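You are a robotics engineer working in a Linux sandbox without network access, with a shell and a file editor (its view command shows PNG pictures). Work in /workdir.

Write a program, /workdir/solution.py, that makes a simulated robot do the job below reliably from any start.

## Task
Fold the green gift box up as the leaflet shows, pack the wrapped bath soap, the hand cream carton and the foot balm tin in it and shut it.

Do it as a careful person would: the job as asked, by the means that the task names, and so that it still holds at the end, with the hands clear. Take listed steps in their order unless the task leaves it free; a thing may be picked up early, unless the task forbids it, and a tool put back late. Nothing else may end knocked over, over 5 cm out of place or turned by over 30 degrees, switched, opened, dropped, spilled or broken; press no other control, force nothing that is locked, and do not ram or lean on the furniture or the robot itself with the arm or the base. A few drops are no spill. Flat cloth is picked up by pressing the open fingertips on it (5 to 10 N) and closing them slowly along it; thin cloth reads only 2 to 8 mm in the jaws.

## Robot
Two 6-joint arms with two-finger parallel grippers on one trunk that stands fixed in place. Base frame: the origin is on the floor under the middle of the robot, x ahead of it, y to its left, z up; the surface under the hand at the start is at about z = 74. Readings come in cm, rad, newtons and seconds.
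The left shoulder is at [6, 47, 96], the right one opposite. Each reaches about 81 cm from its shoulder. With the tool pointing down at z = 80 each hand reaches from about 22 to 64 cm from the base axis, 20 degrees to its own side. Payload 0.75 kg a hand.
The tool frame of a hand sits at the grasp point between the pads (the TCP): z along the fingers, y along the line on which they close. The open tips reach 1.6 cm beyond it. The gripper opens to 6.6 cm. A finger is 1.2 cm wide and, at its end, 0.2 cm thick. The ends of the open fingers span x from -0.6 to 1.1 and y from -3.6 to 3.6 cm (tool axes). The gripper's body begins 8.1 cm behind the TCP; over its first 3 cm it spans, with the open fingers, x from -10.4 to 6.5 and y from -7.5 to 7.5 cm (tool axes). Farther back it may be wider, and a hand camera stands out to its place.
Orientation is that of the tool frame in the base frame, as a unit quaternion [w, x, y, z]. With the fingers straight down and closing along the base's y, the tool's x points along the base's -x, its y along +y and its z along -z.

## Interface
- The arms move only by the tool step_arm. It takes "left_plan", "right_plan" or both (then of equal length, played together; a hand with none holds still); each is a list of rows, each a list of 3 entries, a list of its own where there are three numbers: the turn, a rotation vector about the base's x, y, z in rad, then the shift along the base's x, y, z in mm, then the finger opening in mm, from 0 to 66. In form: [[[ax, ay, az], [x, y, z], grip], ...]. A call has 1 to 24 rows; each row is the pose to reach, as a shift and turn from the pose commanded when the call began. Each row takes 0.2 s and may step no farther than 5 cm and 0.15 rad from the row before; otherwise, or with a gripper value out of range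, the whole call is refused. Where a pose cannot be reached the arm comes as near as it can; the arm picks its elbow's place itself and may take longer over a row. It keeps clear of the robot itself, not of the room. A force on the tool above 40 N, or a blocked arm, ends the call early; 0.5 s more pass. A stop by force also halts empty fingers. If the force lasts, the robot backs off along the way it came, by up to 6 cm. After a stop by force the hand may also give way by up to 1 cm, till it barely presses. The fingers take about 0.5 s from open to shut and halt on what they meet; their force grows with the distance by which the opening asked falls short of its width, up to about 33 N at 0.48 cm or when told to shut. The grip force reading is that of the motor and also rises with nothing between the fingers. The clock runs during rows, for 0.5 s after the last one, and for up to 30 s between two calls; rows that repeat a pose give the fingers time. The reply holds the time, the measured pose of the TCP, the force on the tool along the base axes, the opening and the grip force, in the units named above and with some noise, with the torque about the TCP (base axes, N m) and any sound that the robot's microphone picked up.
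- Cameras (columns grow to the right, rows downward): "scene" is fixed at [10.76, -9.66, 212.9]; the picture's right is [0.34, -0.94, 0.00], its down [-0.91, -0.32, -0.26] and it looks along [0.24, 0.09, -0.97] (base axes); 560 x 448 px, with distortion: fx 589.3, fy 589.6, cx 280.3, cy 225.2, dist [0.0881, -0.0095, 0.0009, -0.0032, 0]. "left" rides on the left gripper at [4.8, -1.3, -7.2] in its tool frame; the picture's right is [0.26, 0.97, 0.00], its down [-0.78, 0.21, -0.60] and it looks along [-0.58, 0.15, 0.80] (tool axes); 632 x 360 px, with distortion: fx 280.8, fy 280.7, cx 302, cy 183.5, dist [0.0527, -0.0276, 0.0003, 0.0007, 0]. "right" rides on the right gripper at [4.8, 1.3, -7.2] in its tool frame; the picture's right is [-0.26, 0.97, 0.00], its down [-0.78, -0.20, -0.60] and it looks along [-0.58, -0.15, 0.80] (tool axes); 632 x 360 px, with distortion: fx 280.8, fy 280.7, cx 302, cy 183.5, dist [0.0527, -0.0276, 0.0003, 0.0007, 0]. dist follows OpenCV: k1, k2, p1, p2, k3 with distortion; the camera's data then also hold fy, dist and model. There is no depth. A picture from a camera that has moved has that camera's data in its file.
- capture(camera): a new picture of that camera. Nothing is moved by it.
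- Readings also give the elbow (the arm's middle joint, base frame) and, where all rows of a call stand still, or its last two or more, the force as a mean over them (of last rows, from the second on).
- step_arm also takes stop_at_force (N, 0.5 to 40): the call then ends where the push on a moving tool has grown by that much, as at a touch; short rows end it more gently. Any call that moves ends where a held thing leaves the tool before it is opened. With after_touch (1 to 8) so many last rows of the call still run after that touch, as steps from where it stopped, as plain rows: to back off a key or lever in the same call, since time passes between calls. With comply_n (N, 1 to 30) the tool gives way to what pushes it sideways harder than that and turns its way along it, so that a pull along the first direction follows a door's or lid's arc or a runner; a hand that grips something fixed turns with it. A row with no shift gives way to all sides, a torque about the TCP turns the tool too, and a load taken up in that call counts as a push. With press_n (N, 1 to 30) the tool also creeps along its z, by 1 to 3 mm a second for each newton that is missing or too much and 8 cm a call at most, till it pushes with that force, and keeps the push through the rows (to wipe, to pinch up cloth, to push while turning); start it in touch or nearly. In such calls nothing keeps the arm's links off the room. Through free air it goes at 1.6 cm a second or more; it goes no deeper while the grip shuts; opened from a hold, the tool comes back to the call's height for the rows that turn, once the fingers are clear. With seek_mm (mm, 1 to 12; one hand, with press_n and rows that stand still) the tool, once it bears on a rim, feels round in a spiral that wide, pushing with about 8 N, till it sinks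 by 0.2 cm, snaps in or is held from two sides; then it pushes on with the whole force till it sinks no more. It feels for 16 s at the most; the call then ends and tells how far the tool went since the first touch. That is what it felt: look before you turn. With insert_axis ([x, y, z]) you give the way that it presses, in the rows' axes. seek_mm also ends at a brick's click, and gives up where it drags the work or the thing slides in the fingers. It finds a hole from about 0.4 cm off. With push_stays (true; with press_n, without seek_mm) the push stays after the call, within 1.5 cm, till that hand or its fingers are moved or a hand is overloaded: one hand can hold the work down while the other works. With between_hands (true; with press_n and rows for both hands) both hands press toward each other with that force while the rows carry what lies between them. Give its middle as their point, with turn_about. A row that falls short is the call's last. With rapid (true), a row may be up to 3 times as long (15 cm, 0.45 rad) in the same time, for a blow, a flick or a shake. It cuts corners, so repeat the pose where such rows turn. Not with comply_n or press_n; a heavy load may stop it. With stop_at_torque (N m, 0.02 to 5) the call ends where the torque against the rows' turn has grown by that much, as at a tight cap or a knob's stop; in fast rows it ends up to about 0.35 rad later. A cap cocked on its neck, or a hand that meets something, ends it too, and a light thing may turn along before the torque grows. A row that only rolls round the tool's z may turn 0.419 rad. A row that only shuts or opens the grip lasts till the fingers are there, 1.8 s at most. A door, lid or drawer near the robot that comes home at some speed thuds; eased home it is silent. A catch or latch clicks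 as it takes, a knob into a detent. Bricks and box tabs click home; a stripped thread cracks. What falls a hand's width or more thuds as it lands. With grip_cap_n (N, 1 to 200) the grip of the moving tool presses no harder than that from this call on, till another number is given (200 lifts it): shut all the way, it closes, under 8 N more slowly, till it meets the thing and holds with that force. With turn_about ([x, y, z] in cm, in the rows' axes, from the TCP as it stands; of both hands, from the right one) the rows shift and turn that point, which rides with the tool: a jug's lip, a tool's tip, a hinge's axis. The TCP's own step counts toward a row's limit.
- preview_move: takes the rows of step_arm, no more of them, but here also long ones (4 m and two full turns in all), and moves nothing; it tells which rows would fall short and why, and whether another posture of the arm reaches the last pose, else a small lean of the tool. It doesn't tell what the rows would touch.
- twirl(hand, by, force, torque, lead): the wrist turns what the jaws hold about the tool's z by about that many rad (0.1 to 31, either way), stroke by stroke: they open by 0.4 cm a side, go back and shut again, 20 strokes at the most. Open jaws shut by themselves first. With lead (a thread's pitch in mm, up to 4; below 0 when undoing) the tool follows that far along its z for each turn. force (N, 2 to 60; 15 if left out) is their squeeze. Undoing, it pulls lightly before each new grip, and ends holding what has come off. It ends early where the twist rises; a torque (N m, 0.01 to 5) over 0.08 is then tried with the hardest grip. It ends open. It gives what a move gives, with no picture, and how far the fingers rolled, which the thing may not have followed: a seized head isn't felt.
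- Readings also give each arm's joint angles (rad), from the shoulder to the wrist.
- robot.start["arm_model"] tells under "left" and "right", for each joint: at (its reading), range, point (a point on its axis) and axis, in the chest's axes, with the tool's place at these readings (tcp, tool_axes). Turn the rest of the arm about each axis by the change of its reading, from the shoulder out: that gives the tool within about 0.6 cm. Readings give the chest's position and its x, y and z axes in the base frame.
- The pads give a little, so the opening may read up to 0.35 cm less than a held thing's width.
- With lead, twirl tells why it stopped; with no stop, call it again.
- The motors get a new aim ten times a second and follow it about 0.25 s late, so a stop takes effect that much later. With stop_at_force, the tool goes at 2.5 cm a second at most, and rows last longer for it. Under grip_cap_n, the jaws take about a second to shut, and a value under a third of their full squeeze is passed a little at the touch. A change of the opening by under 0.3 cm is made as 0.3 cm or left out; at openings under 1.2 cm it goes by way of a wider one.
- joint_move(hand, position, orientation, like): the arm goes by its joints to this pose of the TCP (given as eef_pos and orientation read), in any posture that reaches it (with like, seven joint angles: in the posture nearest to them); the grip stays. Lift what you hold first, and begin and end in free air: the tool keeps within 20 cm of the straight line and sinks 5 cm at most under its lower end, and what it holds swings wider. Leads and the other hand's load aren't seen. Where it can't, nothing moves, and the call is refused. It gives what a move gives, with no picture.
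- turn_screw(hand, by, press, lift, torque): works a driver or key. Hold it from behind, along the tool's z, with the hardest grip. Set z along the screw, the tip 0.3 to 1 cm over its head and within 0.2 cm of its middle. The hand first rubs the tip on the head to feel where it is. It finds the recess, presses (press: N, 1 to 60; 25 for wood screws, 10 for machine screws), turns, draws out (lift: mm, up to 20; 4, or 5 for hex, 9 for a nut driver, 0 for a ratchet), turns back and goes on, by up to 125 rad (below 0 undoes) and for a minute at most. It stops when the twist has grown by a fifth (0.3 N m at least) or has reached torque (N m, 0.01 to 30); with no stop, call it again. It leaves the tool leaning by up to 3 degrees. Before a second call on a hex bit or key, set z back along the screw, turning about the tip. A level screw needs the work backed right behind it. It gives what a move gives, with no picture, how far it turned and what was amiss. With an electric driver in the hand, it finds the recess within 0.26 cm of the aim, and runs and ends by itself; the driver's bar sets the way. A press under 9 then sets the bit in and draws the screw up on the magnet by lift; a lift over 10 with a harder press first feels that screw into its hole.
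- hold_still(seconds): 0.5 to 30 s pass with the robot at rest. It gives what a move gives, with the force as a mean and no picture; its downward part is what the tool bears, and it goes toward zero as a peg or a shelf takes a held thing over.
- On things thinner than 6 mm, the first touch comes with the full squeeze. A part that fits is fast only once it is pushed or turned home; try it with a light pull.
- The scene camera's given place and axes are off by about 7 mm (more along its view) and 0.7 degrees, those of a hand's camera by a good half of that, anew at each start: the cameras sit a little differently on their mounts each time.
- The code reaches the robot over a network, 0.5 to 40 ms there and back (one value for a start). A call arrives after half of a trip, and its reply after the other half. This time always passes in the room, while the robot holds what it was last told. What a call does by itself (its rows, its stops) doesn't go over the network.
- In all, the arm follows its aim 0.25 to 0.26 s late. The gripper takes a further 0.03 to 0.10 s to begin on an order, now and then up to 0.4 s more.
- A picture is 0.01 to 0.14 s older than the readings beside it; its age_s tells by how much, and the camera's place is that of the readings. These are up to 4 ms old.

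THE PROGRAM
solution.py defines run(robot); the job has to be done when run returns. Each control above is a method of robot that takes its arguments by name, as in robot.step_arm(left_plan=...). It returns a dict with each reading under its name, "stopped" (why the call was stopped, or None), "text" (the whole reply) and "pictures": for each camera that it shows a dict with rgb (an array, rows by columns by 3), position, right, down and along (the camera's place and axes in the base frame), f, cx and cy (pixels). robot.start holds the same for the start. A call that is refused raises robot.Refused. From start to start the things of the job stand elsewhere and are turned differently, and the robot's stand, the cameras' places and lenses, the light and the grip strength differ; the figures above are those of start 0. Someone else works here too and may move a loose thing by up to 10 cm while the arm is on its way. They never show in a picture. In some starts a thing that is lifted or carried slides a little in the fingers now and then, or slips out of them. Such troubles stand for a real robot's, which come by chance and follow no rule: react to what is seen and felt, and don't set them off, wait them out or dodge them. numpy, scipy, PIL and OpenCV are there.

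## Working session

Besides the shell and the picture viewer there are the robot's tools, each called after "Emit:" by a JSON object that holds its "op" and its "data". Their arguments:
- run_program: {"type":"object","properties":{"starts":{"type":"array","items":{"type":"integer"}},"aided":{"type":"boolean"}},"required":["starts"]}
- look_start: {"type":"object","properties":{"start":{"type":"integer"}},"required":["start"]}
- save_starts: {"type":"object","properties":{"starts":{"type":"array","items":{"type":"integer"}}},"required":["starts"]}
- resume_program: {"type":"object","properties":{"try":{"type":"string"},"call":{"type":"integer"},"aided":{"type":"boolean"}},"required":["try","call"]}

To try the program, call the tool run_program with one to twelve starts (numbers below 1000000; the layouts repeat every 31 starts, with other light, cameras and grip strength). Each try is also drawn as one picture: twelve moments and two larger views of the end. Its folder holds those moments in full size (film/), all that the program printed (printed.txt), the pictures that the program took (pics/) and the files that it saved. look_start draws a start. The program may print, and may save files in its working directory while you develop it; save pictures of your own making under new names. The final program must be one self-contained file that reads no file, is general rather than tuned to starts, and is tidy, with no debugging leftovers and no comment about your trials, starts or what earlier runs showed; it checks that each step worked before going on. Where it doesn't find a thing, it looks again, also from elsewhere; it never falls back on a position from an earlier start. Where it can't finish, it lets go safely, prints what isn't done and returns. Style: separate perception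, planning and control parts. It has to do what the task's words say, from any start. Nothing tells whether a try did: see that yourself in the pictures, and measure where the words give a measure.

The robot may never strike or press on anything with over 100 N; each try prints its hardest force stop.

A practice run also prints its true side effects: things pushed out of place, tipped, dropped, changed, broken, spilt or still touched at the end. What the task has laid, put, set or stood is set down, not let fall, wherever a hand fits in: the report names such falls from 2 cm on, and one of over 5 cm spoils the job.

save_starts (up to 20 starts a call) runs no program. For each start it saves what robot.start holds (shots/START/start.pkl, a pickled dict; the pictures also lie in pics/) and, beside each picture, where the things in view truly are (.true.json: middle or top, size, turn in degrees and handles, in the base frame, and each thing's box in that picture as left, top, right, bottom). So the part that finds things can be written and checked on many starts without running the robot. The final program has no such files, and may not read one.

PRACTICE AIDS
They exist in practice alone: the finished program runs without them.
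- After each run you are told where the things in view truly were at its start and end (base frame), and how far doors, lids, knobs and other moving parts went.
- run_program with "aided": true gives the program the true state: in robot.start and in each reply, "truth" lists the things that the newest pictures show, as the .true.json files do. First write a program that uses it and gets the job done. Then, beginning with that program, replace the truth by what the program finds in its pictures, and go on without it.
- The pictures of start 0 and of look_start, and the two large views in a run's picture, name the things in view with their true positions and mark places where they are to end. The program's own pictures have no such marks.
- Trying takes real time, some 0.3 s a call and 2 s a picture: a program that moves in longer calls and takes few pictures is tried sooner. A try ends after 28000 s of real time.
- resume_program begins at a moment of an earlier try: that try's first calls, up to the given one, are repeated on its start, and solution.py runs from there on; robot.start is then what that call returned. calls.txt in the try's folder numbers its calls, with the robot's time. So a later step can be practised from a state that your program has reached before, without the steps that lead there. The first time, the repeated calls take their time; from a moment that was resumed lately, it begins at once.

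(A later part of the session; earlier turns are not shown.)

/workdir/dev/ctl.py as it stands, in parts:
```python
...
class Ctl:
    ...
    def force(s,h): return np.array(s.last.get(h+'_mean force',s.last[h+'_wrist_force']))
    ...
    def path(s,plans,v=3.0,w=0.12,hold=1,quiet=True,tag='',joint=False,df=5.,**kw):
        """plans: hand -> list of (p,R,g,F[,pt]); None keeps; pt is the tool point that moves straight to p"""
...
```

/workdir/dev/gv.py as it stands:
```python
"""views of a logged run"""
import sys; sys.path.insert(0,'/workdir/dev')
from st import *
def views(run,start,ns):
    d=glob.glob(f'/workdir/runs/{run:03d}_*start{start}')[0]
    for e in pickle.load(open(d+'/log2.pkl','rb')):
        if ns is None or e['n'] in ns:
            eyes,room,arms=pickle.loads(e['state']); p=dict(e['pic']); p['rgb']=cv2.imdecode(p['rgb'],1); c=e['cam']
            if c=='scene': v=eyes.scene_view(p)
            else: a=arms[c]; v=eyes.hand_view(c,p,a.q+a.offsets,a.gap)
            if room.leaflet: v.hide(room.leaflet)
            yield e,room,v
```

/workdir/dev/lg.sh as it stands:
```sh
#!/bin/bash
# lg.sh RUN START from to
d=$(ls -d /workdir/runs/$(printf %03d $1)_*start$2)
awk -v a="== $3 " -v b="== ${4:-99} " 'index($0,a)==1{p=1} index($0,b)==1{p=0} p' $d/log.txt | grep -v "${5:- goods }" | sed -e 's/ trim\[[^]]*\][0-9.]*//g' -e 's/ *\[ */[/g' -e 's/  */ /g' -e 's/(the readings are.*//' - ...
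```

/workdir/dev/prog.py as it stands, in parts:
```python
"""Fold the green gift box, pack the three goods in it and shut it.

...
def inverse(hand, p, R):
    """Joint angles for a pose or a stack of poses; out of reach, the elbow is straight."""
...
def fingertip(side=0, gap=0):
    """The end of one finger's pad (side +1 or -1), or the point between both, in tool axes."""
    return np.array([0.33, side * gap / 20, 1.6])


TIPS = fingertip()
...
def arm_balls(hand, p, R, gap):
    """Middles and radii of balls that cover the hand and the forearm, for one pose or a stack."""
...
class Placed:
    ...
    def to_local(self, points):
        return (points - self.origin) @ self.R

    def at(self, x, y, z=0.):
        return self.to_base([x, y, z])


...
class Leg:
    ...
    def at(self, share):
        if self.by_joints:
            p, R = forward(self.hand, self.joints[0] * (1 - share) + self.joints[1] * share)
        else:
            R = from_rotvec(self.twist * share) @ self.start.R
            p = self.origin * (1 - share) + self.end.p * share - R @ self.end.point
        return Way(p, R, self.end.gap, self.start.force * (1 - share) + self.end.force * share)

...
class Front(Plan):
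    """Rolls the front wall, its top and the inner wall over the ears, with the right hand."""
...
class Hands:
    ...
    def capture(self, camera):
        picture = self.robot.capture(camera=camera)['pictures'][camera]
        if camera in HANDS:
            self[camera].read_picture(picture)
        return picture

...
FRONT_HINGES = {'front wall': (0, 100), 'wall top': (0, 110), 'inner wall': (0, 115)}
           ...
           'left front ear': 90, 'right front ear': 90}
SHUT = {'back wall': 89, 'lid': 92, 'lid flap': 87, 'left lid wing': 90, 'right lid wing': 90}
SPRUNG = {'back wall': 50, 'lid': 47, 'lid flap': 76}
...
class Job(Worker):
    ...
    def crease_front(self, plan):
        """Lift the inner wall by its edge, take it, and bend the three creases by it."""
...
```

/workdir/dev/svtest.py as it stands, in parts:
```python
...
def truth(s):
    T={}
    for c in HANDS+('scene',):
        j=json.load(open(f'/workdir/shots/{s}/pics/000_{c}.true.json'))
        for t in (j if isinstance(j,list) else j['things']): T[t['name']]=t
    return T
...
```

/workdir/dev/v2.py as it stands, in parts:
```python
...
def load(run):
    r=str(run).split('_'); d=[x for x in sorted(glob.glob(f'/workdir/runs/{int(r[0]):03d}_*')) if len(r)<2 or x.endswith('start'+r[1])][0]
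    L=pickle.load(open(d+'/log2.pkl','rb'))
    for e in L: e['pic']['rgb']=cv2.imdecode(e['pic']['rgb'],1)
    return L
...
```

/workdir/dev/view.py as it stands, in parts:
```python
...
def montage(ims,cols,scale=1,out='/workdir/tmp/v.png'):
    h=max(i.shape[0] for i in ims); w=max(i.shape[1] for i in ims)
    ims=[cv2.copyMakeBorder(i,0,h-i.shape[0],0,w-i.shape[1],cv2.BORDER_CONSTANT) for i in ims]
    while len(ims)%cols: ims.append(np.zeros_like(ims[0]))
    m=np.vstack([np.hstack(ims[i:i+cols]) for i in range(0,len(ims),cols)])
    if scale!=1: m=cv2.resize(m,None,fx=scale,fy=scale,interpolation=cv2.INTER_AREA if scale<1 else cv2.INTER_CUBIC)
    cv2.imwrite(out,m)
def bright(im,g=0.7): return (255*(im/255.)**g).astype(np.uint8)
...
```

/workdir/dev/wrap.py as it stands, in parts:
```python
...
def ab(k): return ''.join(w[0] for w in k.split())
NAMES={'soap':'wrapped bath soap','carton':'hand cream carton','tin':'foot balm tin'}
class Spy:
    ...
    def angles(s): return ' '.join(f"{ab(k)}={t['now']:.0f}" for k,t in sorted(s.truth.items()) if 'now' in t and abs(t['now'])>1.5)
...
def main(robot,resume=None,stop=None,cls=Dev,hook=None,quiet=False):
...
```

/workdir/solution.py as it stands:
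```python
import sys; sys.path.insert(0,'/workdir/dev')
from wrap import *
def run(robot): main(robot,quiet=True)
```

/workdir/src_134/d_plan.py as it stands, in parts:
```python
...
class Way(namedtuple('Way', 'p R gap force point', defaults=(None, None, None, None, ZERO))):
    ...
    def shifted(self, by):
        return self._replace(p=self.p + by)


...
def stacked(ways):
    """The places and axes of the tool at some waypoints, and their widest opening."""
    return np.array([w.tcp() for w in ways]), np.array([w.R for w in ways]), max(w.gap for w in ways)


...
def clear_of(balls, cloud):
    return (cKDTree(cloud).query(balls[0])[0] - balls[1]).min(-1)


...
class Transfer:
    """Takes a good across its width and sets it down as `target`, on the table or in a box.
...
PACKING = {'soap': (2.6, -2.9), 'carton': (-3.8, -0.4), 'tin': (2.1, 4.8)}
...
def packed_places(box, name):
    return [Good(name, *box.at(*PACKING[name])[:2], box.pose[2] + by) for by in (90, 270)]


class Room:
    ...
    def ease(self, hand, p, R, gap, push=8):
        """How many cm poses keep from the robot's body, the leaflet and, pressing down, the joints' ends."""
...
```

View /workdir/tmp/v.png

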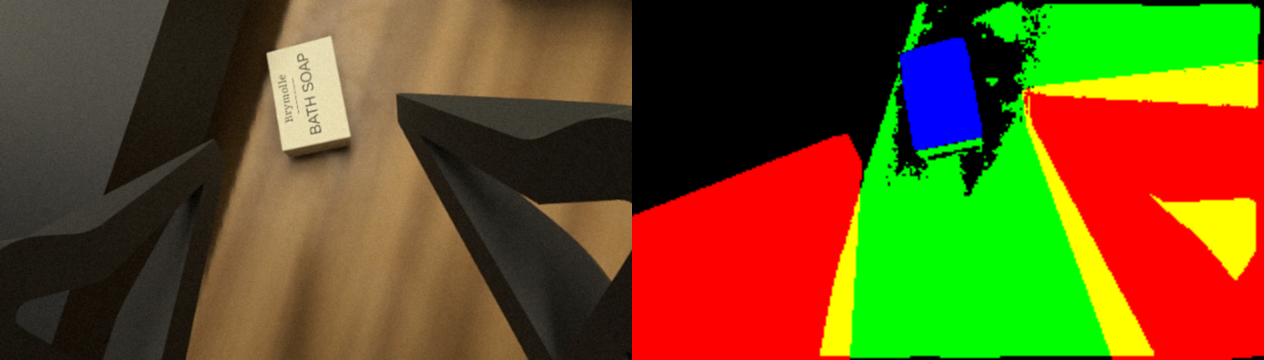

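```bash
cd /workdir && sed -n '/^def stacked/,/^class Bend/p' src/d_plan.py; sed -n '/^class Tuck/,/^class Transfer/p' src/d_plan.py; cat > tmp/t.py <<'EOF'
import sys; sys.path.insert(0,'/workdir/dev')
from gv import *
for e,room,v in views(139,396,[633]):
    for px in ((185,45),(175,25),(160,90),(190,70)): print([np.round(np.median(l[px[1]-3:px[1]+3,px[0]-3:px[0]+3]),3) for l in (v.light,v.green,v.yellow,v.vivid)])
for e,room,v in views(139,395,[959]):
    print(room.box.pose,room.box.angles['back wall'],np.degrees(room.offsets['right']))
    for n in PACKING:
        cloud=room.cloud(n)
        for slant in (0,12,24,34,44):
            o=''
            for sign in (1,-1):
              for t in packed_places(room.box,n):
                pl=Transfer(t,t,room.box,'right',sign,slant); ways=[pl.place,pl.entry,pl.entry.shifted(9*UP)]
                p,R,gap=stacked(ways); m,r=arm_balls('right',p[0],R[0],ways[0].gap)
                o+=' | %5.1f %5.1f'%(room.ease('right',p,R,gap).min(),min(clear_of((m,r),cloud)+0.6,(m[6:,2]-r[6:]).min()-TABLE-0.5))
            print(n,slant,o)
EOF
python3 tmp/t.py; bash dev/lg.sh 139 395 11 13 | cut -c1-140
```

```text
def stacked(ways):
    """The places and axes of the tool at some waypoints, and their widest opening."""
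    return np.array([w.tcp() for w in ways]), np.array([w.R for w in ways]), max(w.gap for w in ways)


def placed(points, poses):
    """Points near the origin, turned and shifted by each of the poses."""
    shifts = np.pad(poses[:, None, :2], ((0, 0), (0, 0), (0, 1)))
    return points @ np.swapaxes(turn(UP, poses[:, 2]), 1, 2) + shifts


def apart(balls, others):
    """The gap between two sets of balls."""
    (a, a_radii), (b, b_radii) = balls, others
    return (norm(a[..., None, :] - b.reshape(-1, 3)) - a_radii[:, None] - np.resize(b_radii, b.size // 3)).min((-1, -2))


def wrist_ease(q):
    """How far the wrist keeps from going straight, where it would flip, between a row of joint angles; in cm."""
    bends = q[..., 4, None] * np.stack([np.cos(q[..., 3]), np.sin(q[..., 3])], -1)
    least = norm(np.linspace(bends[..., :-1, :], bends[..., 1:, :], 12)).min((0, -1))
    return np.where(np.abs(np.diff(q, axis=-2)).max((-1, -2)) < 3, 25 * (least - JOINT_LOW[4]), -9)


def clear_of(balls, cloud):
    return (cKDTree(cloud).query(balls[0])[0] - balls[1]).min(-1)


class Plan:
    """One style of doing a piece of work on the box: the hand and its key waypoints.

    `lifted` are points to which it lifts card, and PUSH is how hard it presses down.
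    """
    STYLES, PUSH = (), 8

    def __init__(self, box, *style):
        self.box, self.style, self.liking, self.trust, self.lifted = box, style, 0., 1., box.origin[None]
        self.hand, self.keys = self.lay_out(*style)

    @classmethod
    def options(cls, box, *given):
        return [cls(box, *given, *style) for style in itertools.product(*cls.STYLES)]

    def again(self, box):
        return type(self)(box, *self.style)

    def balls(self):
        return arm_balls(self.hand, *stacked(self.keys))

    def spares_box(self):
        """Whether the hand's body keeps off the table and the box."""
        middles, radii = self.balls()
        body = (middles[:, 6:], radii[6:])
        return clear_of(body, self.box.cloud()).min() > 0.3 and (body[0][..., 2] - body[1]).min() > TABLE + 0.5


class Bend(Plan):
class Tuck(Plan):
    """Steadies the front wall, then guides the lid's flap in, with the right hand's shut fingers."""
    STYLES = ((1, -1),)

    def lay_out(self, sign):
        self.back = self.box.R[:, 1]
        self.R = tool_axes(lean(self.back, 45), sign * self.back)
        return 'right', [self.way(-10, 12), self.way(-8.6, 5.7), self.way(-12, 7), self.way(-5.5, 5.7)]

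    def way(self, y, z):
        return Way(self.box.at(0, y, z), self.R, 0, None, TIPS)

    def on_flap(self, lid, flap, before=0., push=0.):
        """The fingertips on the outside of the flap, by its free edge."""
        box = self.box.folded({'back wall': 89, 'lid': lid, 'lid flap': flap})
        return Way(box.on('lid flap', (0, 34.5, -CARD / 2 - before)), self.R, 0, push * self.back, TIPS)


class Carry(Plan):
    """Takes the box by a side that stands."""
    STYLES = (HANDS, (1, -1), (0, -4, 4), (0, -20, 20))

    def lay_out(self, name, hand, sign, along, slant):
        panel, R = PANELS[name], self.box.frames[name][0]
        fingers = R @ (Y * sin(slant) - panel.outward * cos(slant))
        self.way = Way(self.box.on(name, panel.crease + 3.6 * panel.outward + along * Y),
                       tool_axes(fingers, sign * R[:, 2]), 30, None, TIPS)
        self.liking = -0.01 * abs(slant) - 0.03 * abs(along)
        return hand, [self.way.shifted(7 * UP), self.way]


class Drag(Plan):
    """Slides the flat blank with both fingertips on its floor."""
    STYLES = (HANDS, (1, -1), range(0, 360, 45), (0, 20, 35))

    def lay_out(self, hand, sign, heading, tilt):
        towards = self.box.R @ turn(UP, heading) @ X
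        R = tool_axes(lean(towards, tilt), sign * np.cross(UP, towards))
        self.way, self.liking = Way(self.box.at(0, 0, CARD), R, 66, None, TIPS), -0.01 * tilt
        return hand, [self.way.shifted(8 * UP), self.way]


class Transfer:
[np.float32(385.531), np.float32(-0.071), np.float32(0.109), np.float32(0.061)]
[np.float32(441.928), np.float32(-0.067), np.float32(0.111), np.float32(0.065)]
[np.float32(359.584), np.float32(-0.086), np.float32(0.141), np.float32(0.082)]
[np.float32(383.298), np.float32(-0.082), np.float32(0.131), np.float32(0.077)]
[41.3  7.8 -0.4] 16.575773111710355 [ 1.5  0.1 -0.3  1.5 -0.2 -1.6]
soap 0  |  -3.8   1.3 |  -3.8   1.1 |  -3.8   1.1 |  -3.8   1.3
soap 12  |  -3.8   1.2 |  -3.8   1.3 |  -3.8   1.2 |  -3.8   1.0
soap 24  |   1.9   1.2 |  -3.9   1.0 |   2.6   0.3 |  -4.0   1.0
soap 34  |   4.7   0.3 |  -4.5   1.0 |   4.9  -0.7 |  -4.6   0.6
soap 44  |   5.5  -0.7 |  -5.2   0.3 |   5.5  -1.6 |  -5.3   0.1
carton 0  |  -3.8   1.2 |  -3.8   1.0 |  -3.8   1.0 |  -3.8   1.2
carton 12  |  -3.8   1.0 |  -3.8   1.1 |  -0.8   1.0 |  -3.8   0.9
carton 24  |   4.6   1.1 |  -3.9   0.9 |   5.2   0.6 |  -4.0   0.8
carton 34  |   6.6   0.3 |  -4.5   0.8 |   6.8   0.4 |  -4.6   0.4
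carton 44  |   7.3   0.4 |  -5.2   0.4 |   7.3   0.3 |  -5.3  -0.9
tin 0  |  -3.8   0.7 |  -3.8   0.6 |  -3.8   0.6 |  -3.8   0.7
tin 12  |  -3.8   0.6 |  -3.8   0.6 |  -3.8   0.6 |  -3.8   0.5
tin 24  |  -3.9   0.6 |  -3.9   0.4 |  -4.0   0.6 |  -3.9  -0.4
tin 34  |  -4.7   0.6 |  -4.4  -0.4 |  -4.8  -1.0 |  -4.5  -0.9
tin 44  |  -1.5   0.6 |  -5.0  -0.9 |  -1.0  -1.1 |  -5.2  -2.5
== 11 #830 fold the lid flap[1550s] fw=90 iw=89 lbe=86 lfe=90 llw=90 ls=89 rbe=88 rfe=90 rlw=91 rs=89 wt=91
 plan Bend ('lid flap', 'left', 1, 0) 5.0 
 #834 approach l[41.7 7.4 -1.6] e[-1.6 1.4 1.6] lf=-4/1 w0.010
 stroke 130 25(1.1 0.7 g57/15)
 #844 bend l[41.7 7.8 -1. ] e[-1.6 1.5 1.9] lf=52/8 w0.005
 stroke 130 26(3.1 0.5 g63/15)
 #854 bend l[41.7 7.4 -1.5] e[-1.6 1.5 1.9] lf=51/31 w0.002
 stroke 150 21(3.0 0.6 g53/5)
 #864 bend l[41.7 7.8 -1.8] e[-1.6 1.5 1.8] lf=79/76 w0.000
== 12 #864 raise the back wall and the lid[1613s] fw=90 iw=89 lbe=86 lfe=90 llw=90 ls=89 lf=76 rbe=88 rfe=90 rlw=91 rs=89 wt=90
 plan LidLift (1, -45) 2.3 
 plan Pin ('right', (0, -1, 0.28), 30, 0, 180) 4.7 2.8
 #868 approach r[41.7 7.9 -1.8] e[-1.6 1.6 1.8] w0.000
 #875 approach l[41.6 7.7 -1.6] e[-1.6 1.4 2. ] bw=1/0 l=1/-0 w0.000
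 plan LidPush (1,) 5.0 
 #886 approach l[41.3 7.9 -0.3] e[-1.6 1.5 1.8] bw=17/21 l=9/-1 w0.007
```

```bash
cd /workdir && bash dev/lg.sh 139 389 13 99 xxxx | cut -c1-190 | head -60
```

```text
== 13 #674 pack the soap[1199s] bw=22 fw=90 iw=93 lbe=88 lfe=90 llw=90 ls=89 lf=70 rbe=89 rfe=90 rlw=89 rs=89 wt=86
 #676 goods soap[51.3 -25. 166. ]e[-0.4 -0.8 -1. ] z75.1 t0
 #679 goods soap[50.9 -24.9 166.1]e[-0.8 -0.7 -0.9] z75.1 t0
 #689 put r[35.8 1.3 -12.8] e[0.4 -0.5 -1. ] w0.000
 #702 goods soap[37.5 -2.5 77.4]e[0.3 0. -0.6] z75.4 t0
== 14 #702 pack the carton[1227s] bw=22 fw=90 iw=93 lbe=88 lfe=90 llw=90 ls=89 lf=70 rbe=89 rfe=90 rlw=89 rs=89 wt=86
 #704 pack[35.8 1.3 -12.9] e[0.4 -0.5 -1. ] w0.000
 #705 goods carton[40.2 -37.8 179.9]e[-0.6 -0.4 -1.1] z75.1 t0 soap[37.3 -3. 77.4]e[0.1 -0.5 -0.6] z75.4 t0
 #708 goods carton[40.2 -38. 0.3]e[-0.6 -0.6 -0.7] z75.1 t0
 #716 put r[35.8 1.4 -13. ] e[0.4 -0.4 -1.2] w0.000
 #728 goods carton[32. 1.6 76.7]e[0.5 0. -0.3] z75.4 t0
== 15 #728 pack the tin[1253s] bw=22 fw=90 iw=93 lbe=88 lfe=90 llw=90 ls=89 lf=70 rbe=89 rfe=90 rlw=89 rs=89 wt=86
 #730 pack[35.8 1.3 -12.8] e[0.4 -0.5 -1. ] w0.000
 #731 goods tin[55.2 -37.2 62.9]e[-0.8 -0.7 -0. ] z75.1 t0 soap[37.3 -3. 77.3]e[0.1 -0.5 -0.7] z75.4 t0 carton[31.7 1.1 76.5]e[0.2 -0.5 -0.5] z75.4 t0
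 #733 goods tin[55.7 -36.9 132.4]e[-0.3 -0.4 0. ] z75.1 t0
 #742 put r[35.8 1.4 -12.9] e[0.4 -0.4 -1. ] w0.001
 #755 goods tin[39. 5.8 147.7]e[0.6 -0. 0. ] z75.4 t0
== 16 #755 see that the goods are in the box[1280s] bw=22 fw=90 iw=93 lbe=88 lfe=90 llw=90 ls=89 lf=70 rbe=89 rfe=90 rlw=89 rs=89 wt=86
 #757 repack[35.8 1.3 -12.9] e[0.4 -0.5 -1. ] w0.000
 #758 goods soap[37.3 -3. 77.4]e[0.1 -0.5 -0.6] z75.4 t0 carton[31.7 1.1 76.7]e[0.2 -0.5 -1.3] z75.4 t0 tin[38.6 5.3 62.8]e[0.2 -0.5 -0. ] z75.4 t0
== 17 #758 shut the lid[1283s] bw=22 fw=90 iw=93 lbe=88 lfe=90 llw=90 ls=89 lf=70 rbe=89 rfe=90 rlw=89 rs=89 wt=86
 plan Tuck (1,) 4.4 
 #761 approach r[35.8 1.3 -12.9] e[0.4 -0.5 -1.1] bw=19/22 l=2/-1 w0.000
 plan LidPush (1,) 5.0 
 #768 approach l[35.8 1.3 -12.8] e[0.4 -0.5 -1. ] bw=20/22 l=2/-1 w0.000
 #778 swing_lid r[35.8 1.3 -12.7] e[0.5 -0.5 -0.9] w0.000
 tuck from 57 55
 tuck 57/70 58/118 78/124 78/123 83/91 84/94
 check[35.4 0.4 -12.2] 51 50[0.188, 0.001] bw=50 fw=90 iw=92 lbe=88 lfe=90 llw=89 ls=89 l=49 lf=76 rbe=88 rfe=90 rlw=89 rs=89 wt=87
Trying again: the lid has sprung open.
 #801 look_over[35.5 0.3 -12. ] e[0.5 -0.6 -1.2] bw=51/50 l=49/49 w0.001
 #804 look_over l[35.5 0.3 -12. ] e[0.5 -0.6 -1. ] bw=51/50 l=49/49 w0.000
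 plan Tuck (1,) 4.9 
 #807 approach r[35.5 0.3 -12. ] e[0.5 -0.6 -1. ] bw=51/50 l=49/49 w0.000
 plan LidPush (1,) 5.0 
 #816 approach l[35.4 0.3 -12.1] e[0.4 -0.5 -1.2] bw=51/50 l=50/49 w0.000
 #826 swing_lid r[35.4 0.7 -11.5] e[0.5 -0. -0.9] w0.003
 tuck from 65 55
 tuck 65/75 66/110 78/123 78/123 84/91 84/94
 check[35.2 0.1 -11.5] 51 52[0.226, 0.002] bw=51 fw=90 iw=92 lbe=88 lfe=90 llw=89 ls=89 l=51 lf=76 rbe=89 rfe=90 rlw=89 rs=89 wt=87
Trying again: the lid has sprung open.
 #849 look_over[35.2 0. -11.4] e[0.4 -0.6 -1.2] bw=51/51 l=51/51 w0.000
 #852 look_over l[35.2 0. -11.5] e[0.4 -0.6 -1.2] bw=51/51 l=52/51 w0.000
 plan Tuck (1,) 5.0 
 #855 approach r[35.2 0. -11.4] e[0.4 -0.6 -1.1] bw=51/51 l=52/51 w0.000
 plan LidPush (1,) 5.0 
 #862 approach l[35.2 0. -11.5] e[0.4 -0.5 -1.2] bw=51/51 l=52/51 w0.000
 #872 swing_lid r[35.3 0.5 -11.1] e[0.5 -0. -0.9] w0.001
 tuck from 66 55
 tuck 66/75 66/107 79/123 79/123 82/91 84/92
 check[35. -0.3 -11.4] 52 51[0.243, 0.002] bw=51 fw=90 iw=92 lbe=88 lfe=90 llw=89 ls=89 l=52 lf=76 rbe=89 rfe=90 rlw=89 rs=89 wt=87
Trying again: the lid has sprung open.
 #896 look_over[35. -0.4 -11.1] e[0.4 -0.5 -1.1] bw=51/51 l=52/52 w0.001
 #899 look_over l[35. -0.4 -11.2] e[0.4 -0.5 -1.2] bw=51/51 l=52/52 w0.000
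 plan Tuck (1,) 5.0 
 #902 approach r[35. -0.4 -11.1] e[0.4 -0.5 -1.1] bw=52/51 l=52/52 w0.000
 plan LidPush (1,) 5.0 
 #911 approach l[35. -0.4 -11.1] e[0.4 -0.5 -1. ] bw=51/51 l=52/52 w0.000
 #920 swing_lid r[35. 0.1 -10.8] e[0.4 -0. -0.9] w0.001
 tuck from 65 55
```

```bash
cd /workdir && bash dev/lg.sh 139 389 17 99 xxxx | cut -c1-190 | tail -16; cat dev/v2.py; python3 - <<'EOF'
import pickle,sys
sys.path.insert(0,'/workdir/dev')
L=pickle.load(open('/workdir/runs/139_start389/log2.pkl','rb'))
print([(e['n'],e['cam'][0],e['tag'][:4]) for e in L if 754<e['n']<803])
EOF
```

```text
 tuck 66/75 66/113 78/124 78/123 83/91 84/94
 check[36. 1.7 -15.9] 50 51[0.191, 0.001] bw=49 fw=90 iw=92 lbe=88 lfe=90 llw=89 ls=89 l=51 lf=76 rbe=89 rfe=90 rlw=89 rs=89 wt=87
Trying again: the lid has sprung open.
 #942 look_over[36. 1.7 -15.9] e[0.4 -0.6 -1.2] bw=50/49 l=50/51 w0.001
 #945 look_over l[36. 1.7 -16. ] e[0.4 -0.6 -1.3] bw=50/49 l=51/51 w0.000
 plan Tuck (1,) 3.2 
 #948 approach r[36. 1.7 -15.9] e[0.4 -0.6 -1.3] bw=50/49 l=51/51 w0.000
 plan LidPush (1,) 5.0 
 #957 approach l[36. 1.6 -15.8] e[0.4 -0.6 -1.1] bw=49/49 l=52/51 w0.000
 #966 swing_lid r[36.1 2.1 -15.5] e[0.6 -0.1 -1. ] w0.003
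 tuck from 66 55
 tuck 66/75 66/107 79/122 80/122 82/91 84/94
 check[35.9 1.5 -15.1] 89 81[0.001, 0.001] bw=87 fw=90 iw=92 lbe=89 lfe=90 llw=89 ls=89 l=83 lf=92 rbe=89 rfe=90 rlw=89 rs=89 wt=87
 check[35.9 1.5 -15.3] 89 86[0.002, 0.002] bw=87 fw=90 iw=92 lbe=89 lfe=90 llw=89 ls=89 l=87 lf=91 rbe=89 rfe=90 rlw=89 rs=89 wt=87
DONE travel err[0.4 0.7 0.9][-0.1 0.1 -0.1]
#992[1597s] bw=87 fw=90 iw=92 lbe=89 lfe=90 llw=89 ls=89 l=87 lf=91 rbe=89 rfe=90 rlw=89 rs=89 wt=87
import sys,pickle,glob,cv2,numpy as np; sys.path.insert(0,'/workdir/dev')
from view import montage,bright
def load(run):
    r=str(run).split('_'); d=[x for x in sorted(glob.glob(f'/workdir/runs/{int(r[0]):03d}_*')) if len(r)<2 or x.endswith('start'+r[1])][0]
    L=pickle.load(open(d+'/log2.pkl','rb'))
    for e in L: e['pic']['rgb']=cv2.imdecode(e['pic']['rgb'],1)
    return L
if __name__=='__main__':
    L=load(sys.argv[1]); sel=eval(sys.argv[2]); cols=int(sys.argv[3]) if len(sys.argv)>3 else 3; sc=float(sys.argv[4]) if len(sys.argv)>4 else 0.7
    ims=[]
    for e in L:
        if e['n'] not in sel: continue
        im=e['pic']['rgb'][:,:,::-1]
        if e['cam']!='scene': im=im[::-1,::-1]
        else: im=im[60:420]
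        im=bright(im.copy()); cv2.putText(im,f"#{e['n']} {e['cam']} {e['tag']}",(4,18),0,0.6,(0,255,255),2); ims.append(im)
    montage(ims,cols,sc)
[(755, 'r', ''), (757, 's', 'repa'), (758, 's', ''), (760, 's', 'appr'), (761, 'r', 'appr'), (767, 's', 'appr'), (768, 'l', 'appr'), (776, 'r', ''), (777, 's', 'swin'), (778, 'r', 'swin'), (780, 's', 'tuck'), (783, 's', 'tuck'), (785, 's', 'tuck'), (787, 's', 'tuck'), (789, 's', 'tuck'), (791, 's', 'tuck'), (795, 's', ''), (796, 'r', ''), (801, 's', 'look')]
```

```bash
cd /workdir && python3 - <<'EOF'
import sys; sys.path.insert(0,'/workdir/dev')
from v2 import *
L={e['n']:e for e in load('139_389')}
ims=[]
for n in (758,785,787,789,791,992,991):
    e=L[n]; im=e['pic']['rgb'][:,:,::-1]
    if e['cam']=='scene': im=cv2.resize(im[215:405,110:320],None,fx=2,fy=2,interpolation=cv2.INTER_CUBIC)
    else: im=cv2.resize(im[:,100:500],(420,380))
    im=bright(im.copy()); cv2.putText(im,str(n),(4,18),0,0.6,(0,255,255),2); ims.append(im)
e=L[755]; ims.append(cv2.resize(e['pic']['rgb'][:,100:500,::-1],(420,380)))
montage(ims,4,0.9)
for n in (758,785,787,789,791,992):
    t=L[n]['truth']; print(n,[(k,t[k]['centre'],t[k]['n']) for k in t if k in('wrapped bath soap','hand cream carton','foot balm tin','green gift box')],[(k,t[k]['now']) for k in ('left lid wing','right lid wing')])
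EOF
```

```text
Traceback (most recent call last):
  File "<stdin>", line 6, in <module>
KeyError: 992
```

View /workdir/tmp/v.png

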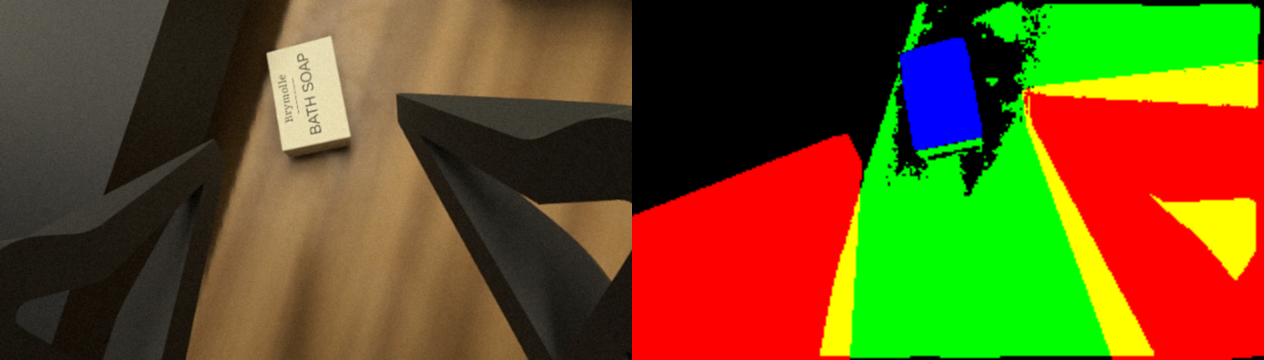

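```bash
cd /workdir && python3 - <<'EOF'
import sys; sys.path.insert(0,'/workdir/dev')
from v2 import *
L={e['n']:e for e in load('139_389')}; N=sorted(L)
ims=[]
for n in (758,785,787,791,N[-2],N[-1],755,778):
    e=L[n]; im=e['pic']['rgb'][:,:,::-1]
    if e['cam']=='scene': im=cv2.resize(im[215:405,110:320],None,fx=2,fy=2,interpolation=cv2.INTER_CUBIC)
    else: im=cv2.resize(im[:,100:500],(420,380))
    im=bright(im.copy()); cv2.putText(im,str(n),(4,18),0,0.6,(0,255,255),2); ims.append(im)
montage(ims,4,0.9)
for n in (758,785,791,801,849,942,N[-1]):
    t=L[n]['truth']; print(n,[(k[-6:],t[k]['centre'],t[k]['n']) for k in t if k in('wrapped bath soap','hand cream carton','foot balm tin','green gift box')],[(t[k]['now']) for k in ('left lid wing','right lid wing')])
EOF
```

```text
758 [('ft box', [35.4, 1.8, 74.1], 758), ('h soap', [37.2, -2.5, 75.4], 758), ('carton', [31.5, 1.6, 75.4], 758), ('lm tin', [38.4, 5.8, 75.4], 758)] [89.5, 89.2]
785 [('ft box', [35.3, 1.8, 74.1], 785), ('h soap', [37.1, -2.5, 75.4], 785), ('carton', [31.4, 1.5, 75.4], 785), ('lm tin', [38.3, 5.7, 75.4], 785)] [89.4, 89.2]
791 [('ft box', [35.2, 1.8, 74.1], 791), ('h soap', [37.1, -2.5, 75.4], 791), ('carton', [31.4, 1.5, 75.4], 791), ('lm tin', [38.2, 5.7, 75.4], 791)] [89.4, 89.1]
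801 [('ft box', [35.0, 0.9, 74.1], 801), ('h soap', [36.9, -3.4, 75.4], 801), ('carton', [31.2, 0.7, 75.4], 801), ('lm tin', [38.0, 5.1, 75.4], 801)] [89.4, 89.1]
849 [('ft box', [34.8, 0.6, 74.1], 849), ('h soap', [36.7, -3.7, 75.4], 849), ('carton', [31.0, 0.4, 75.4], 849), ('lm tin', [37.7, 4.8, 75.4], 849)] [88.9, 88.9]
942 [('ft box', [35.6, 2.3, 74.1], 942), ('h soap', [37.2, -2.2, 75.4], 942), ('carton', [31.8, 2.5, 75.4], 942), ('lm tin', [38.9, 6.5, 75.4], 942)] [88.8, 88.8]
991 [('ft box', [35.4, 1.9, 74.1], 991), ('h soap', [37.1, -2.5, 75.4], 984), ('carton', [31.6, 2.1, 75.4], 984), ('lm tin', [38.7, 6.3, 75.4], 984)] [88.7, 88.7]
```

View /workdir/tmp/v.png

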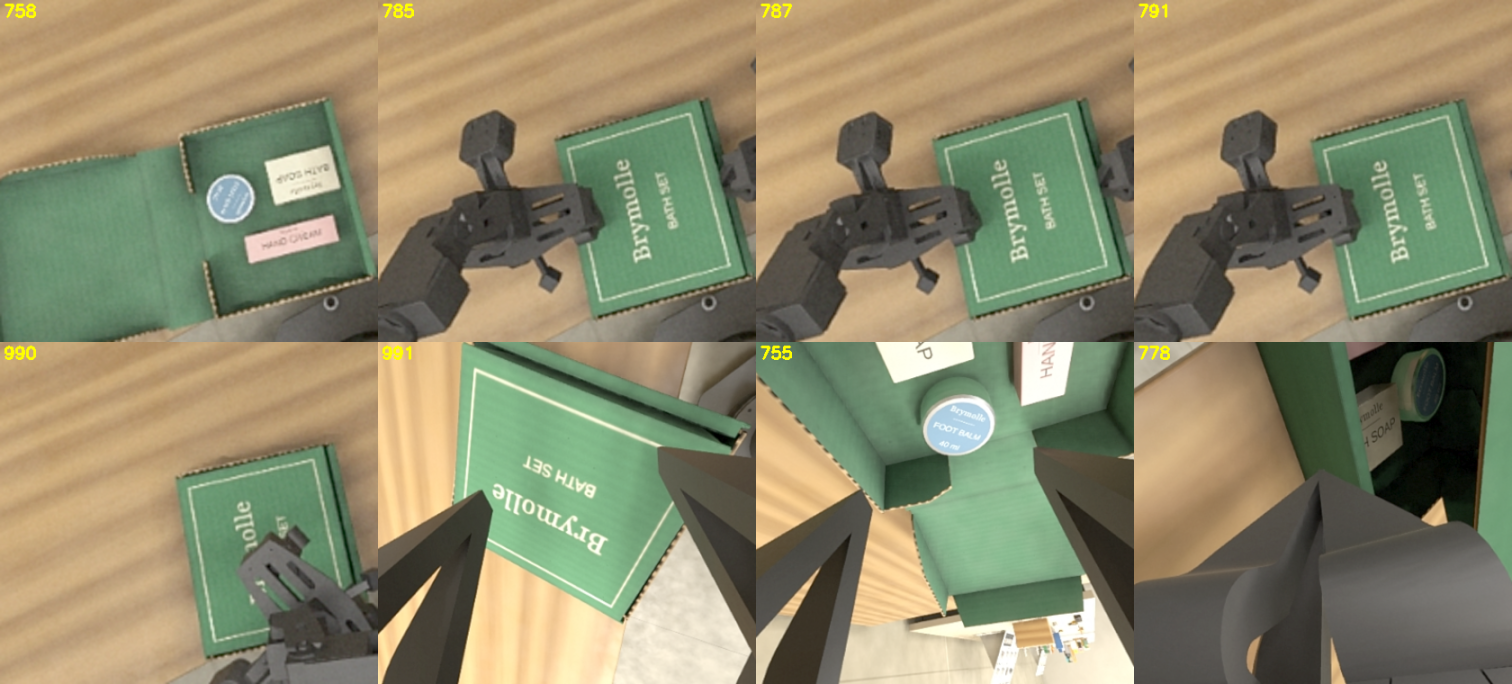

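```bash
cd /workdir && grep -h "  check" runs/139_start*/log.txt | awk '{print $0}' | sed -e 's/.*\] \([0-9]* [0-9]*\) \[.*bw=\([0-9]*\).* l=\([0-9]*\).*/\1 : \2 \3/' | tr '\n' '|'; echo; bash dev/lg.sh 139 393 8 9 | cut -c1-130 | head -42; sed -n '/^class Front/,/^class Seat/p' src/d_plan.py
```

```text
89 90 : 88 91|89 90 : 88 93|87 97 : 88 91|89 90 : 88 93|51 50 : 50 49|51 52 : 51 51|52 51 : 51 52|50 51 : 49 51|89 81 : 87 83|89 86 : 87 87|89 90 : 88 91|89 90 : 88 92|89 90 : 88 91|89 90 : 88 93|89 90 : 88 91|89 90 : 88 93|87 92 : 88 91|88 94 : 88 94|89 90 : 88 91|87 91 : 88 93|88 91 : 88 91|87 91 : 88 93|
== 8 #383 roll the front wall over the ears[711s] lbe=88 lfe=89 ls=85 rbe=89 rfe=90 rs=84
 plan Front ((3.3, 12),) 2.9 
 plan Pin ('left', (0, 11.5, 0.28), 30, 0, 270) 5.0 8.4
 #406 approach l[39.7 0.2 -10.6] e[0.2 0.1 -0.2] w0.000
 #415 approach r[39.7 0.2 -10.6] e[0.2 0.1 -0.3] fw=5/0 wt=0/0 iw=-4/0 w0.001
 !429['stopped in row 4 (right hand): force at 48 N 
Trying again: a move was stopped: stopped in row 4 (right hand): force at 48 N 
 #438 look_over[39.7 0.2 -10.5] e[0.2 0. -0.3] fw=12/0 wt=-4/13 iw=3/6 w0.000
 #441 look_over r[39.7 0.2 -10.5] e[0.2 0. -0.2] fw=9/0 wt=1/13 iw=5/6 w0.000
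 plan Front ((3.3, 12),) 2.9 
 plan Pin ('left', (0, 11.5, 0.28), 30, 0, 270) 5.0 8.4
 #445 approach l[39.7 0.2 -10.4] e[0.2 0. -0.1] w0.000
 #453 approach r[39.7 0.2 -10.5] e[0.2 0. -0.2] fw=8/0 wt=2/13 iw=6/6 w0.001
 !467['stopped in row 6 (right hand): force at 40 N 
Trying again: a move was stopped: stopped in row 6 (right hand): force at 40 N 
 #476 look_over[39.7 0.3 -10.5] e[0.2 -0. -0.4] fw=9/0 wt=1/14 iw=6/7 w0.000
 #479 look_over r[39.7 0.3 -10.4] e[0.2 -0. -0.3] fw=8/0 wt=1/14 iw=7/7 w0.000
 plan Front ((3.3, 12),) 2.9 
 plan Pin ('left', (0, 11.5, 0.28), 30, 0, 270) 5.0 8.4
 #483 approach l[39.7 0.3 -10.4] e[0.2 -0. -0.2] w0.000
 #492 approach r[39.7 0.2 -10.5] e[0.2 0. -0.2] fw=9/0 wt=-5/14 iw=14/7 w0.001
 !506['stopped in row 4 (right hand): force at 51 N 
Trying again: a move was stopped: stopped in row 4 (right hand): force at 51 N 
 #515 look_over[39.7 0.3 -10.5] e[0.2 -0. -0.3] fw=10/0 wt=-1/14 iw=6/7 w0.000
 #518 look_over r[39.7 0.3 -10.4] e[0.2 -0. -0.3] fw=8/0 wt=2/14 iw=6/7 w0.000
 plan Front ((3.3, 12),) 2.9 
 plan Pin ('left', (0, 11.5, 0.28), 30, 0, 270) 5.0 8.4
 #522 approach l[39.7 0.3 -10.4] e[0.2 -0. -0.2] w0.000
 #531 approach r[39.7 0.3 -10.4] e[0.2 -0. -0.3] fw=8/0 wt=3/14 iw=8/7 w0.000
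 !544['stopped in row 5 (right hand): force at 48 N 
Trying again: a move was stopped: stopped in row 5 (right hand): force at 48 N 
 #553 look_over[39.7 0.3 -10.4] e[0.2 -0. -0.2] fw=10/0 wt=-0/14 iw=6/7 w0.000
 #556 look_over r[39.7 0.3 -10.4] e[0.2 -0. -0.2] fw=9/0 wt=6/14 iw=2/7 w0.000
 plan Front ((3.3, 12),) 2.8 
 plan Pin ('left', (0, 11.5, 0.28), 30, 0, 270) 5.0 8.4
 #560 approach l[39.7 0.3 -10.4] e[0.2 -0. -0.1] w0.000
 #567 approach r[39.7 0.3 -10.4] e[0.2 -0. -0.2] fw=7/0 wt=9/14 iw=2/7 w0.000
 !580['stopped in row 5 (right hand): force at 40 N 
Trying again: a move was stopped: stopped in row 5 (right hand): force at 40 N 
 #589 look_over[39.7 0.4 -10.4] e[0.2 -0. -0.3] fw=8/0 wt=10/14 iw=-0/7 w0.000
 #592 look_over r[39.7 0.3 -10.4] e[0.2 -0.1 -0.2] fw=7/0 wt=9/14 iw=2/7 w0.000
 plan Front ((3.3, 12),) 2.8 
class Front(Plan):
    """Rolls the front wall, its top and the inner wall over the ears, with the right hand."""
    STYLES = (((3.3, 12), (5, -4)),)

    def lay_out(self, style):
        self.back, (self.aside, self.slant) = self.box.R[:, 1], style
        self.trust = 1 if self.slant > 0 else 0.15
        return 'right', [self.way(-21.5, 9, 38, 48), self.way(-20.6, 0, 20, 66), self.way(-21, 0.2, 42, 45),
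                         self.way(-12, 3.6, -12, 0), self.rolling(-20, 2, 56, 20), self.rolling(-9.6, 3.6, 55, 58),
                         self.rolling(-8.9, 2.2, -12, 12)]

    def way(self, y, z, tilt, gap, push=None, opening=None):
        """The outer fingertip at y, z in the box's axes; `push` is (backward, downward)."""
        return Way(self.box.at(0, y, z), tool_axes(lean(self.back, tilt), self.back), gap,
                   None if push is None else push[0] * self.back - push[1] * UP,
                   fingertip(-1, gap if opening is None else opening))

    def rolling(self, y, z, tilt, gap, push=None):
        """Like `way`, but off the middle and, when upright, leaning away from the left hand."""
        way = self.way(y, z, tilt, gap, push).shifted(self.aside * self.box.R[:, 0])
        return way._replace(R=turn(self.back, np.interp(tilt, [5, 30], [self.slant, 0])) @ way.R)


class Seat(Plan):
```

```bash
cd /workdir && cat > dev/tfront.py <<'EOF'
from wrap import *
def hook(job):
    H=job.hands; S=H.robot; S.verbose=True; c0=H.call; a=H['right']; b=job.box
    def call(tool,**kw):
        r=c0(tool,**kw); F=np.array(r['right_wrist_force'])@b.R
        H.capture('scene')
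        print('  ',S.n,len(kw.get('right_plan',[])),'F',np.round(F),'out',b.to_local(a.at(fingertip(-1,a.gap))),'in',b.to_local(a.at(fingertip(1,a.gap))),'g%.0f/%.0f/%.0f'%(a.gap,a.goal.gap,a.squeeze),'q',np.degrees(a.q).round().astype(int),' '.join('%.0f'%S.truth[k]['now'] for k in FRONT_HINGES)); return r
    H.call=call
    p0=H.play
    def play(queue,options):
        rows=queue.get('right',[])
        if len(rows)>24 and rows[0][0].gap==0:
            for row,(p,R) in rows[:9]: print('      row',b.to_local(row.p+row.R@TIPS),row.force@b.R,'cmd',b.to_local(p+R@TIPS),np.degrees(inverse('right',p,R)).round().astype(int))
        p0(queue,options)
    H.play=play
    job.crease_front(Front(b,(3.3,12)))
def go(robot,run,start,n): main(robot,resume=(run,n,start),hook=hook)
EOF
printf "import sys; sys.path.insert(0,'/workdir/dev')\nfrom tfront import *\ndef run(robot): go(robot,139,393,415)\n" > solution.py
```

```text
(no output)
```

Emit:
{"op": "resume_program", "data": {"try": "139_start393", "call": 415, "aided": true}}

```text
start 393: the program ran to its end; ended at 731 s after 28 calls; force stops 1, the hardest at 43 N; side effects: gb box back is still touched; picture: runs/142_start393/film.png
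truly, at the start (base frame, cm): green gift box middle [34.2, 19.2, 74.1], turned -37.0 degrees; wrapped bath soap middle [45.6, -12.5, 75.1], turned 84.0 degrees; green gift box inside top [34.3, 19.3, 74.3], turned -37.0 degrees; hand cream carton middle [30.6, -18.2, 75.1], turned -25.0 degrees; foot balm tin middle [22.7, -7.4, 75.1], turned -27.0 degrees; green gift box right front ear middle [37.3, 2.8, 74.1], turned to -0.0 degrees (shut 90.0, open 0.0); green gift box back wall middle [40.9, 28.3, 74.1], turned to -0.0 degrees (shut 90.0, open 0.0); green gift box right side middle [44.1, 11.9, 74.1], turned to 0.0 degrees (shut 90.0, open 0.0); green gift box left side middle [24.3, 26.5, 74.1], turned to 0.0 degrees (shut 90.0, open 0.0); green gift box front wall middle [27.4, 10.1, 74.1], turned to -0.0 degrees (shut 90.0, open 0.0); green gift box inner wall middle [23.9, 5.4, 74.1], turned to -0.0 degrees (shut 90.0, open 0.0); green gift box right back ear middle [50.8, 20.9, 74.1], turned to 0.0 degrees (shut 90.0, open 0.0); green gift box left back ear middle [31.0, 35.6, 74.1], turned to 0.0 degrees (shut 90.0, open 0.0); green gift box wall top middle [25.6, 7.7, 74.1], turned to -0.0 degrees (shut 90.0, open 0.0); green gift box left front ear middle [17.6, 17.5, 74.1], turned to -0.0 degrees (shut 90.0, open 0.0); green gift box lid middle [47.4, 37.0, 74.1], turned to 0.0 degrees (shut 90.0, open 0.0)
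truly, at the end (base frame, cm): green gift box middle [39.5, 0.1, 74.1], turned -10.0 degrees; wrapped bath soap middle [53.4, -44.0, 75.1], turned 0.0 degrees; green gift box inside top [39.6, 0.3, 74.3], turned -10.0 degrees; hand cream carton middle [55.5, -34.1, 75.1], turned -180.0 degrees; green gift box back wall middle [41.6, 11.3, 74.1], turned to -0.0 degrees (shut 90.0, open 0.0); green gift box inner wall middle [36.4, -16.8, 74.3], turned to 1.1 degrees (shut 90.0, open 0.0); green gift box wall top middle [37.0, -13.9, 74.2], turned to 1.0 degrees (shut 90.0, open 0.0); green gift box right back ear middle [47.9, 7.1, 77.1], turned to 88.9 degrees (shut 90.0, open 0.0); green gift box left back ear middle [34.2, 9.7, 77.1], turned to 88.2 degrees (shut 90.0, open 0.0); green gift box front wall middle [37.5, -11.0, 74.2], turned to 0.6 degrees (shut 90.0, open 0.0); green gift box lid middle [43.5, 21.9, 74.1], turned to 0.0 degrees (shut 90.0, open 0.0); green gift box left front ear middle [31.2, -6.8, 77.1], turned to 89.4 degrees (shut 90.0, open 0.0); green gift box right front ear middle [44.9, -9.3, 77.1], turned to 89.5 degrees (shut 90.0, open 0.0); green gift box right lid wing middle [54.6, 20.2, 74.2], turned to 0.2 degrees (shut 90.0, open 0.0); green gift box left lid wing middle [32.5, 24.3, 74.2], turned to 0.2 degrees (shut 90.0, open 0.0); green gift box right side middle [49.3, -1.6, 76.8], turned to 84.4 degrees (shut 90.0, open 0.0)
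truly, parts that move: green gift box right front ear turns from 90 (shut) to 0 (open) degrees: -0 at the start, -26.3 to 161.2 on the way, 89.5 at the end; green gift box back wall turns from 90 (shut) to 0 (open) degrees: -0 at the start, -0.9 to 0.4 on the way, -0 at the end; green gift box right side turns from 90 (shut) to 0 (open) degrees: 0 at the start, 0 to 145.6 on the way, 84.4 at the end; green gift box left side turns from 90 (shut) to 0 (open) degrees: 0 at the start, 0 to 143.9 on the way, 84.6 at the end; green gift box front wall turns from 90 (shut) to 0 (open) degrees: -0 at the start, -0.1 to 0.6 on the way, 0.6 at the end; green gift box inner wall turns from 90 (shut) to 0 (open) degrees: -0 at the start, -0 to 1.1 on the way, 1.1 at the end; green gift box right back ear turns from 90 (shut) to 0 (open) degrees: 0 at the start, -26.3 to 159.6 on the way, 88.9 at the end; green gift box left back ear turns from 90 (shut) to 0 (open) degrees: 0 at the start, -20.8 to 158.4 on the way, 88.2 at the end
   417 3 F [-2. -3.  1.] out [  0.  -21.8   3.9] in [  0.  -15.7   6.2] g66/48/0 q [ 35  20 119  31  30  26] 0 0 0
   419 3 F [-2. -2.  2.] out [  0.2 -20.5   1.1] in [  0.2 -14.3   3.3] g66/66/0 q [ 37  26 116  33  27  24] 0 0 0
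   421 2 F [ 4.  3. -2.] out [  0.1 -20.5   1.3] in [  0.1 -14.3   3.6] g66/66/0 q [ 37  25 117  32  26  25] 0 0 0
   423 2 F [1. 1. 1.] out [ -0.2 -20.8   1.1] in [ -0.2 -14.6   3.3] g66/66/0 q [ 37  25 118  33  26  24] 0 0 0
   425 2 F [-3. -2.  2.] out [ -0.1 -20.4   1.2] in [ -0.1 -14.2   3.5] g66/66/0 q [ 37  25 117  33  26  25] 0 0 0
   427 5 F [2. 0. 7.] out [ -0.1 -20.6  -0.2] in [ -0.2 -14.4   2.1] g66/66/0 q [ 37  27 117  34  25  22] 0 0 0
   429 6 F [-3. -8.  2.] out [ -0.2 -19.1  -0. ] in [ -0.2 -12.9   2.3] g66/66/0 q [ 39  28 115  33  25  25] 0 0 0
   431 24 F [-1. -1. -1.] out [ -0.5 -15.9   4.8] in [-0.6 -9.8  7.2] g66/66/0 q [ 42  24 110  25  31  37] 1 1 1
   433 2 F [ 0. -1. -0.] out [ -0.5 -15.9   4.8] in [-0.6 -9.8  7.2] g66/66/0 q [ 42  24 110  25  31  37] 1 1 1
   435 10 F [ -6. -11.  13.] out [ -0.1 -21.   -0. ] in [ -0.1 -17.6   2.9] g45/66/0 q [ 27  28 130  97  32 -49] 1 1 1
   437 2 F [-2. -9. 13.] out [ -0.  -20.8   0. ] in [ -0.1 -17.5   3. ] g45/45/0 q [ 27  28 130  99  32 -51] 1 1 1
   439 2 F [ -1. -11.  15.] out [ -0.  -20.8   0. ] in [ -0.1 -17.5   3. ] g45/45/0 q [ 27  28 130 100  32 -52] 1 1 1
   441 2 F [ -6. -20.  22.] out [ -0.  -20.8   0. ] in [ -0.1 -17.4   3. ] g45/45/0 q [ 27  28 130 100  32 -52] 1 1 1
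    !442 ['stopped in row 3 (right hand): the force on the tool passed its limit at 43 N (the readings are from after the']
   443 11 F [2. 1. 0.] out [  0.1 -20.5   0.1] in [  0.1 -17.2   3.1] g45/45/0 q [ 27  28 130 100  33 -51] 1 1 1
FAILED Setback('a move was stopped: stopped in row 3 (right hand): the force on the tool passed its limit at 43 N (the readings are from after the stop); the commanded pose is now the measured one')
#443 [19s] lbe=88 lfe=89 ls=85 rbe=89 rfe=90 rs=84
```

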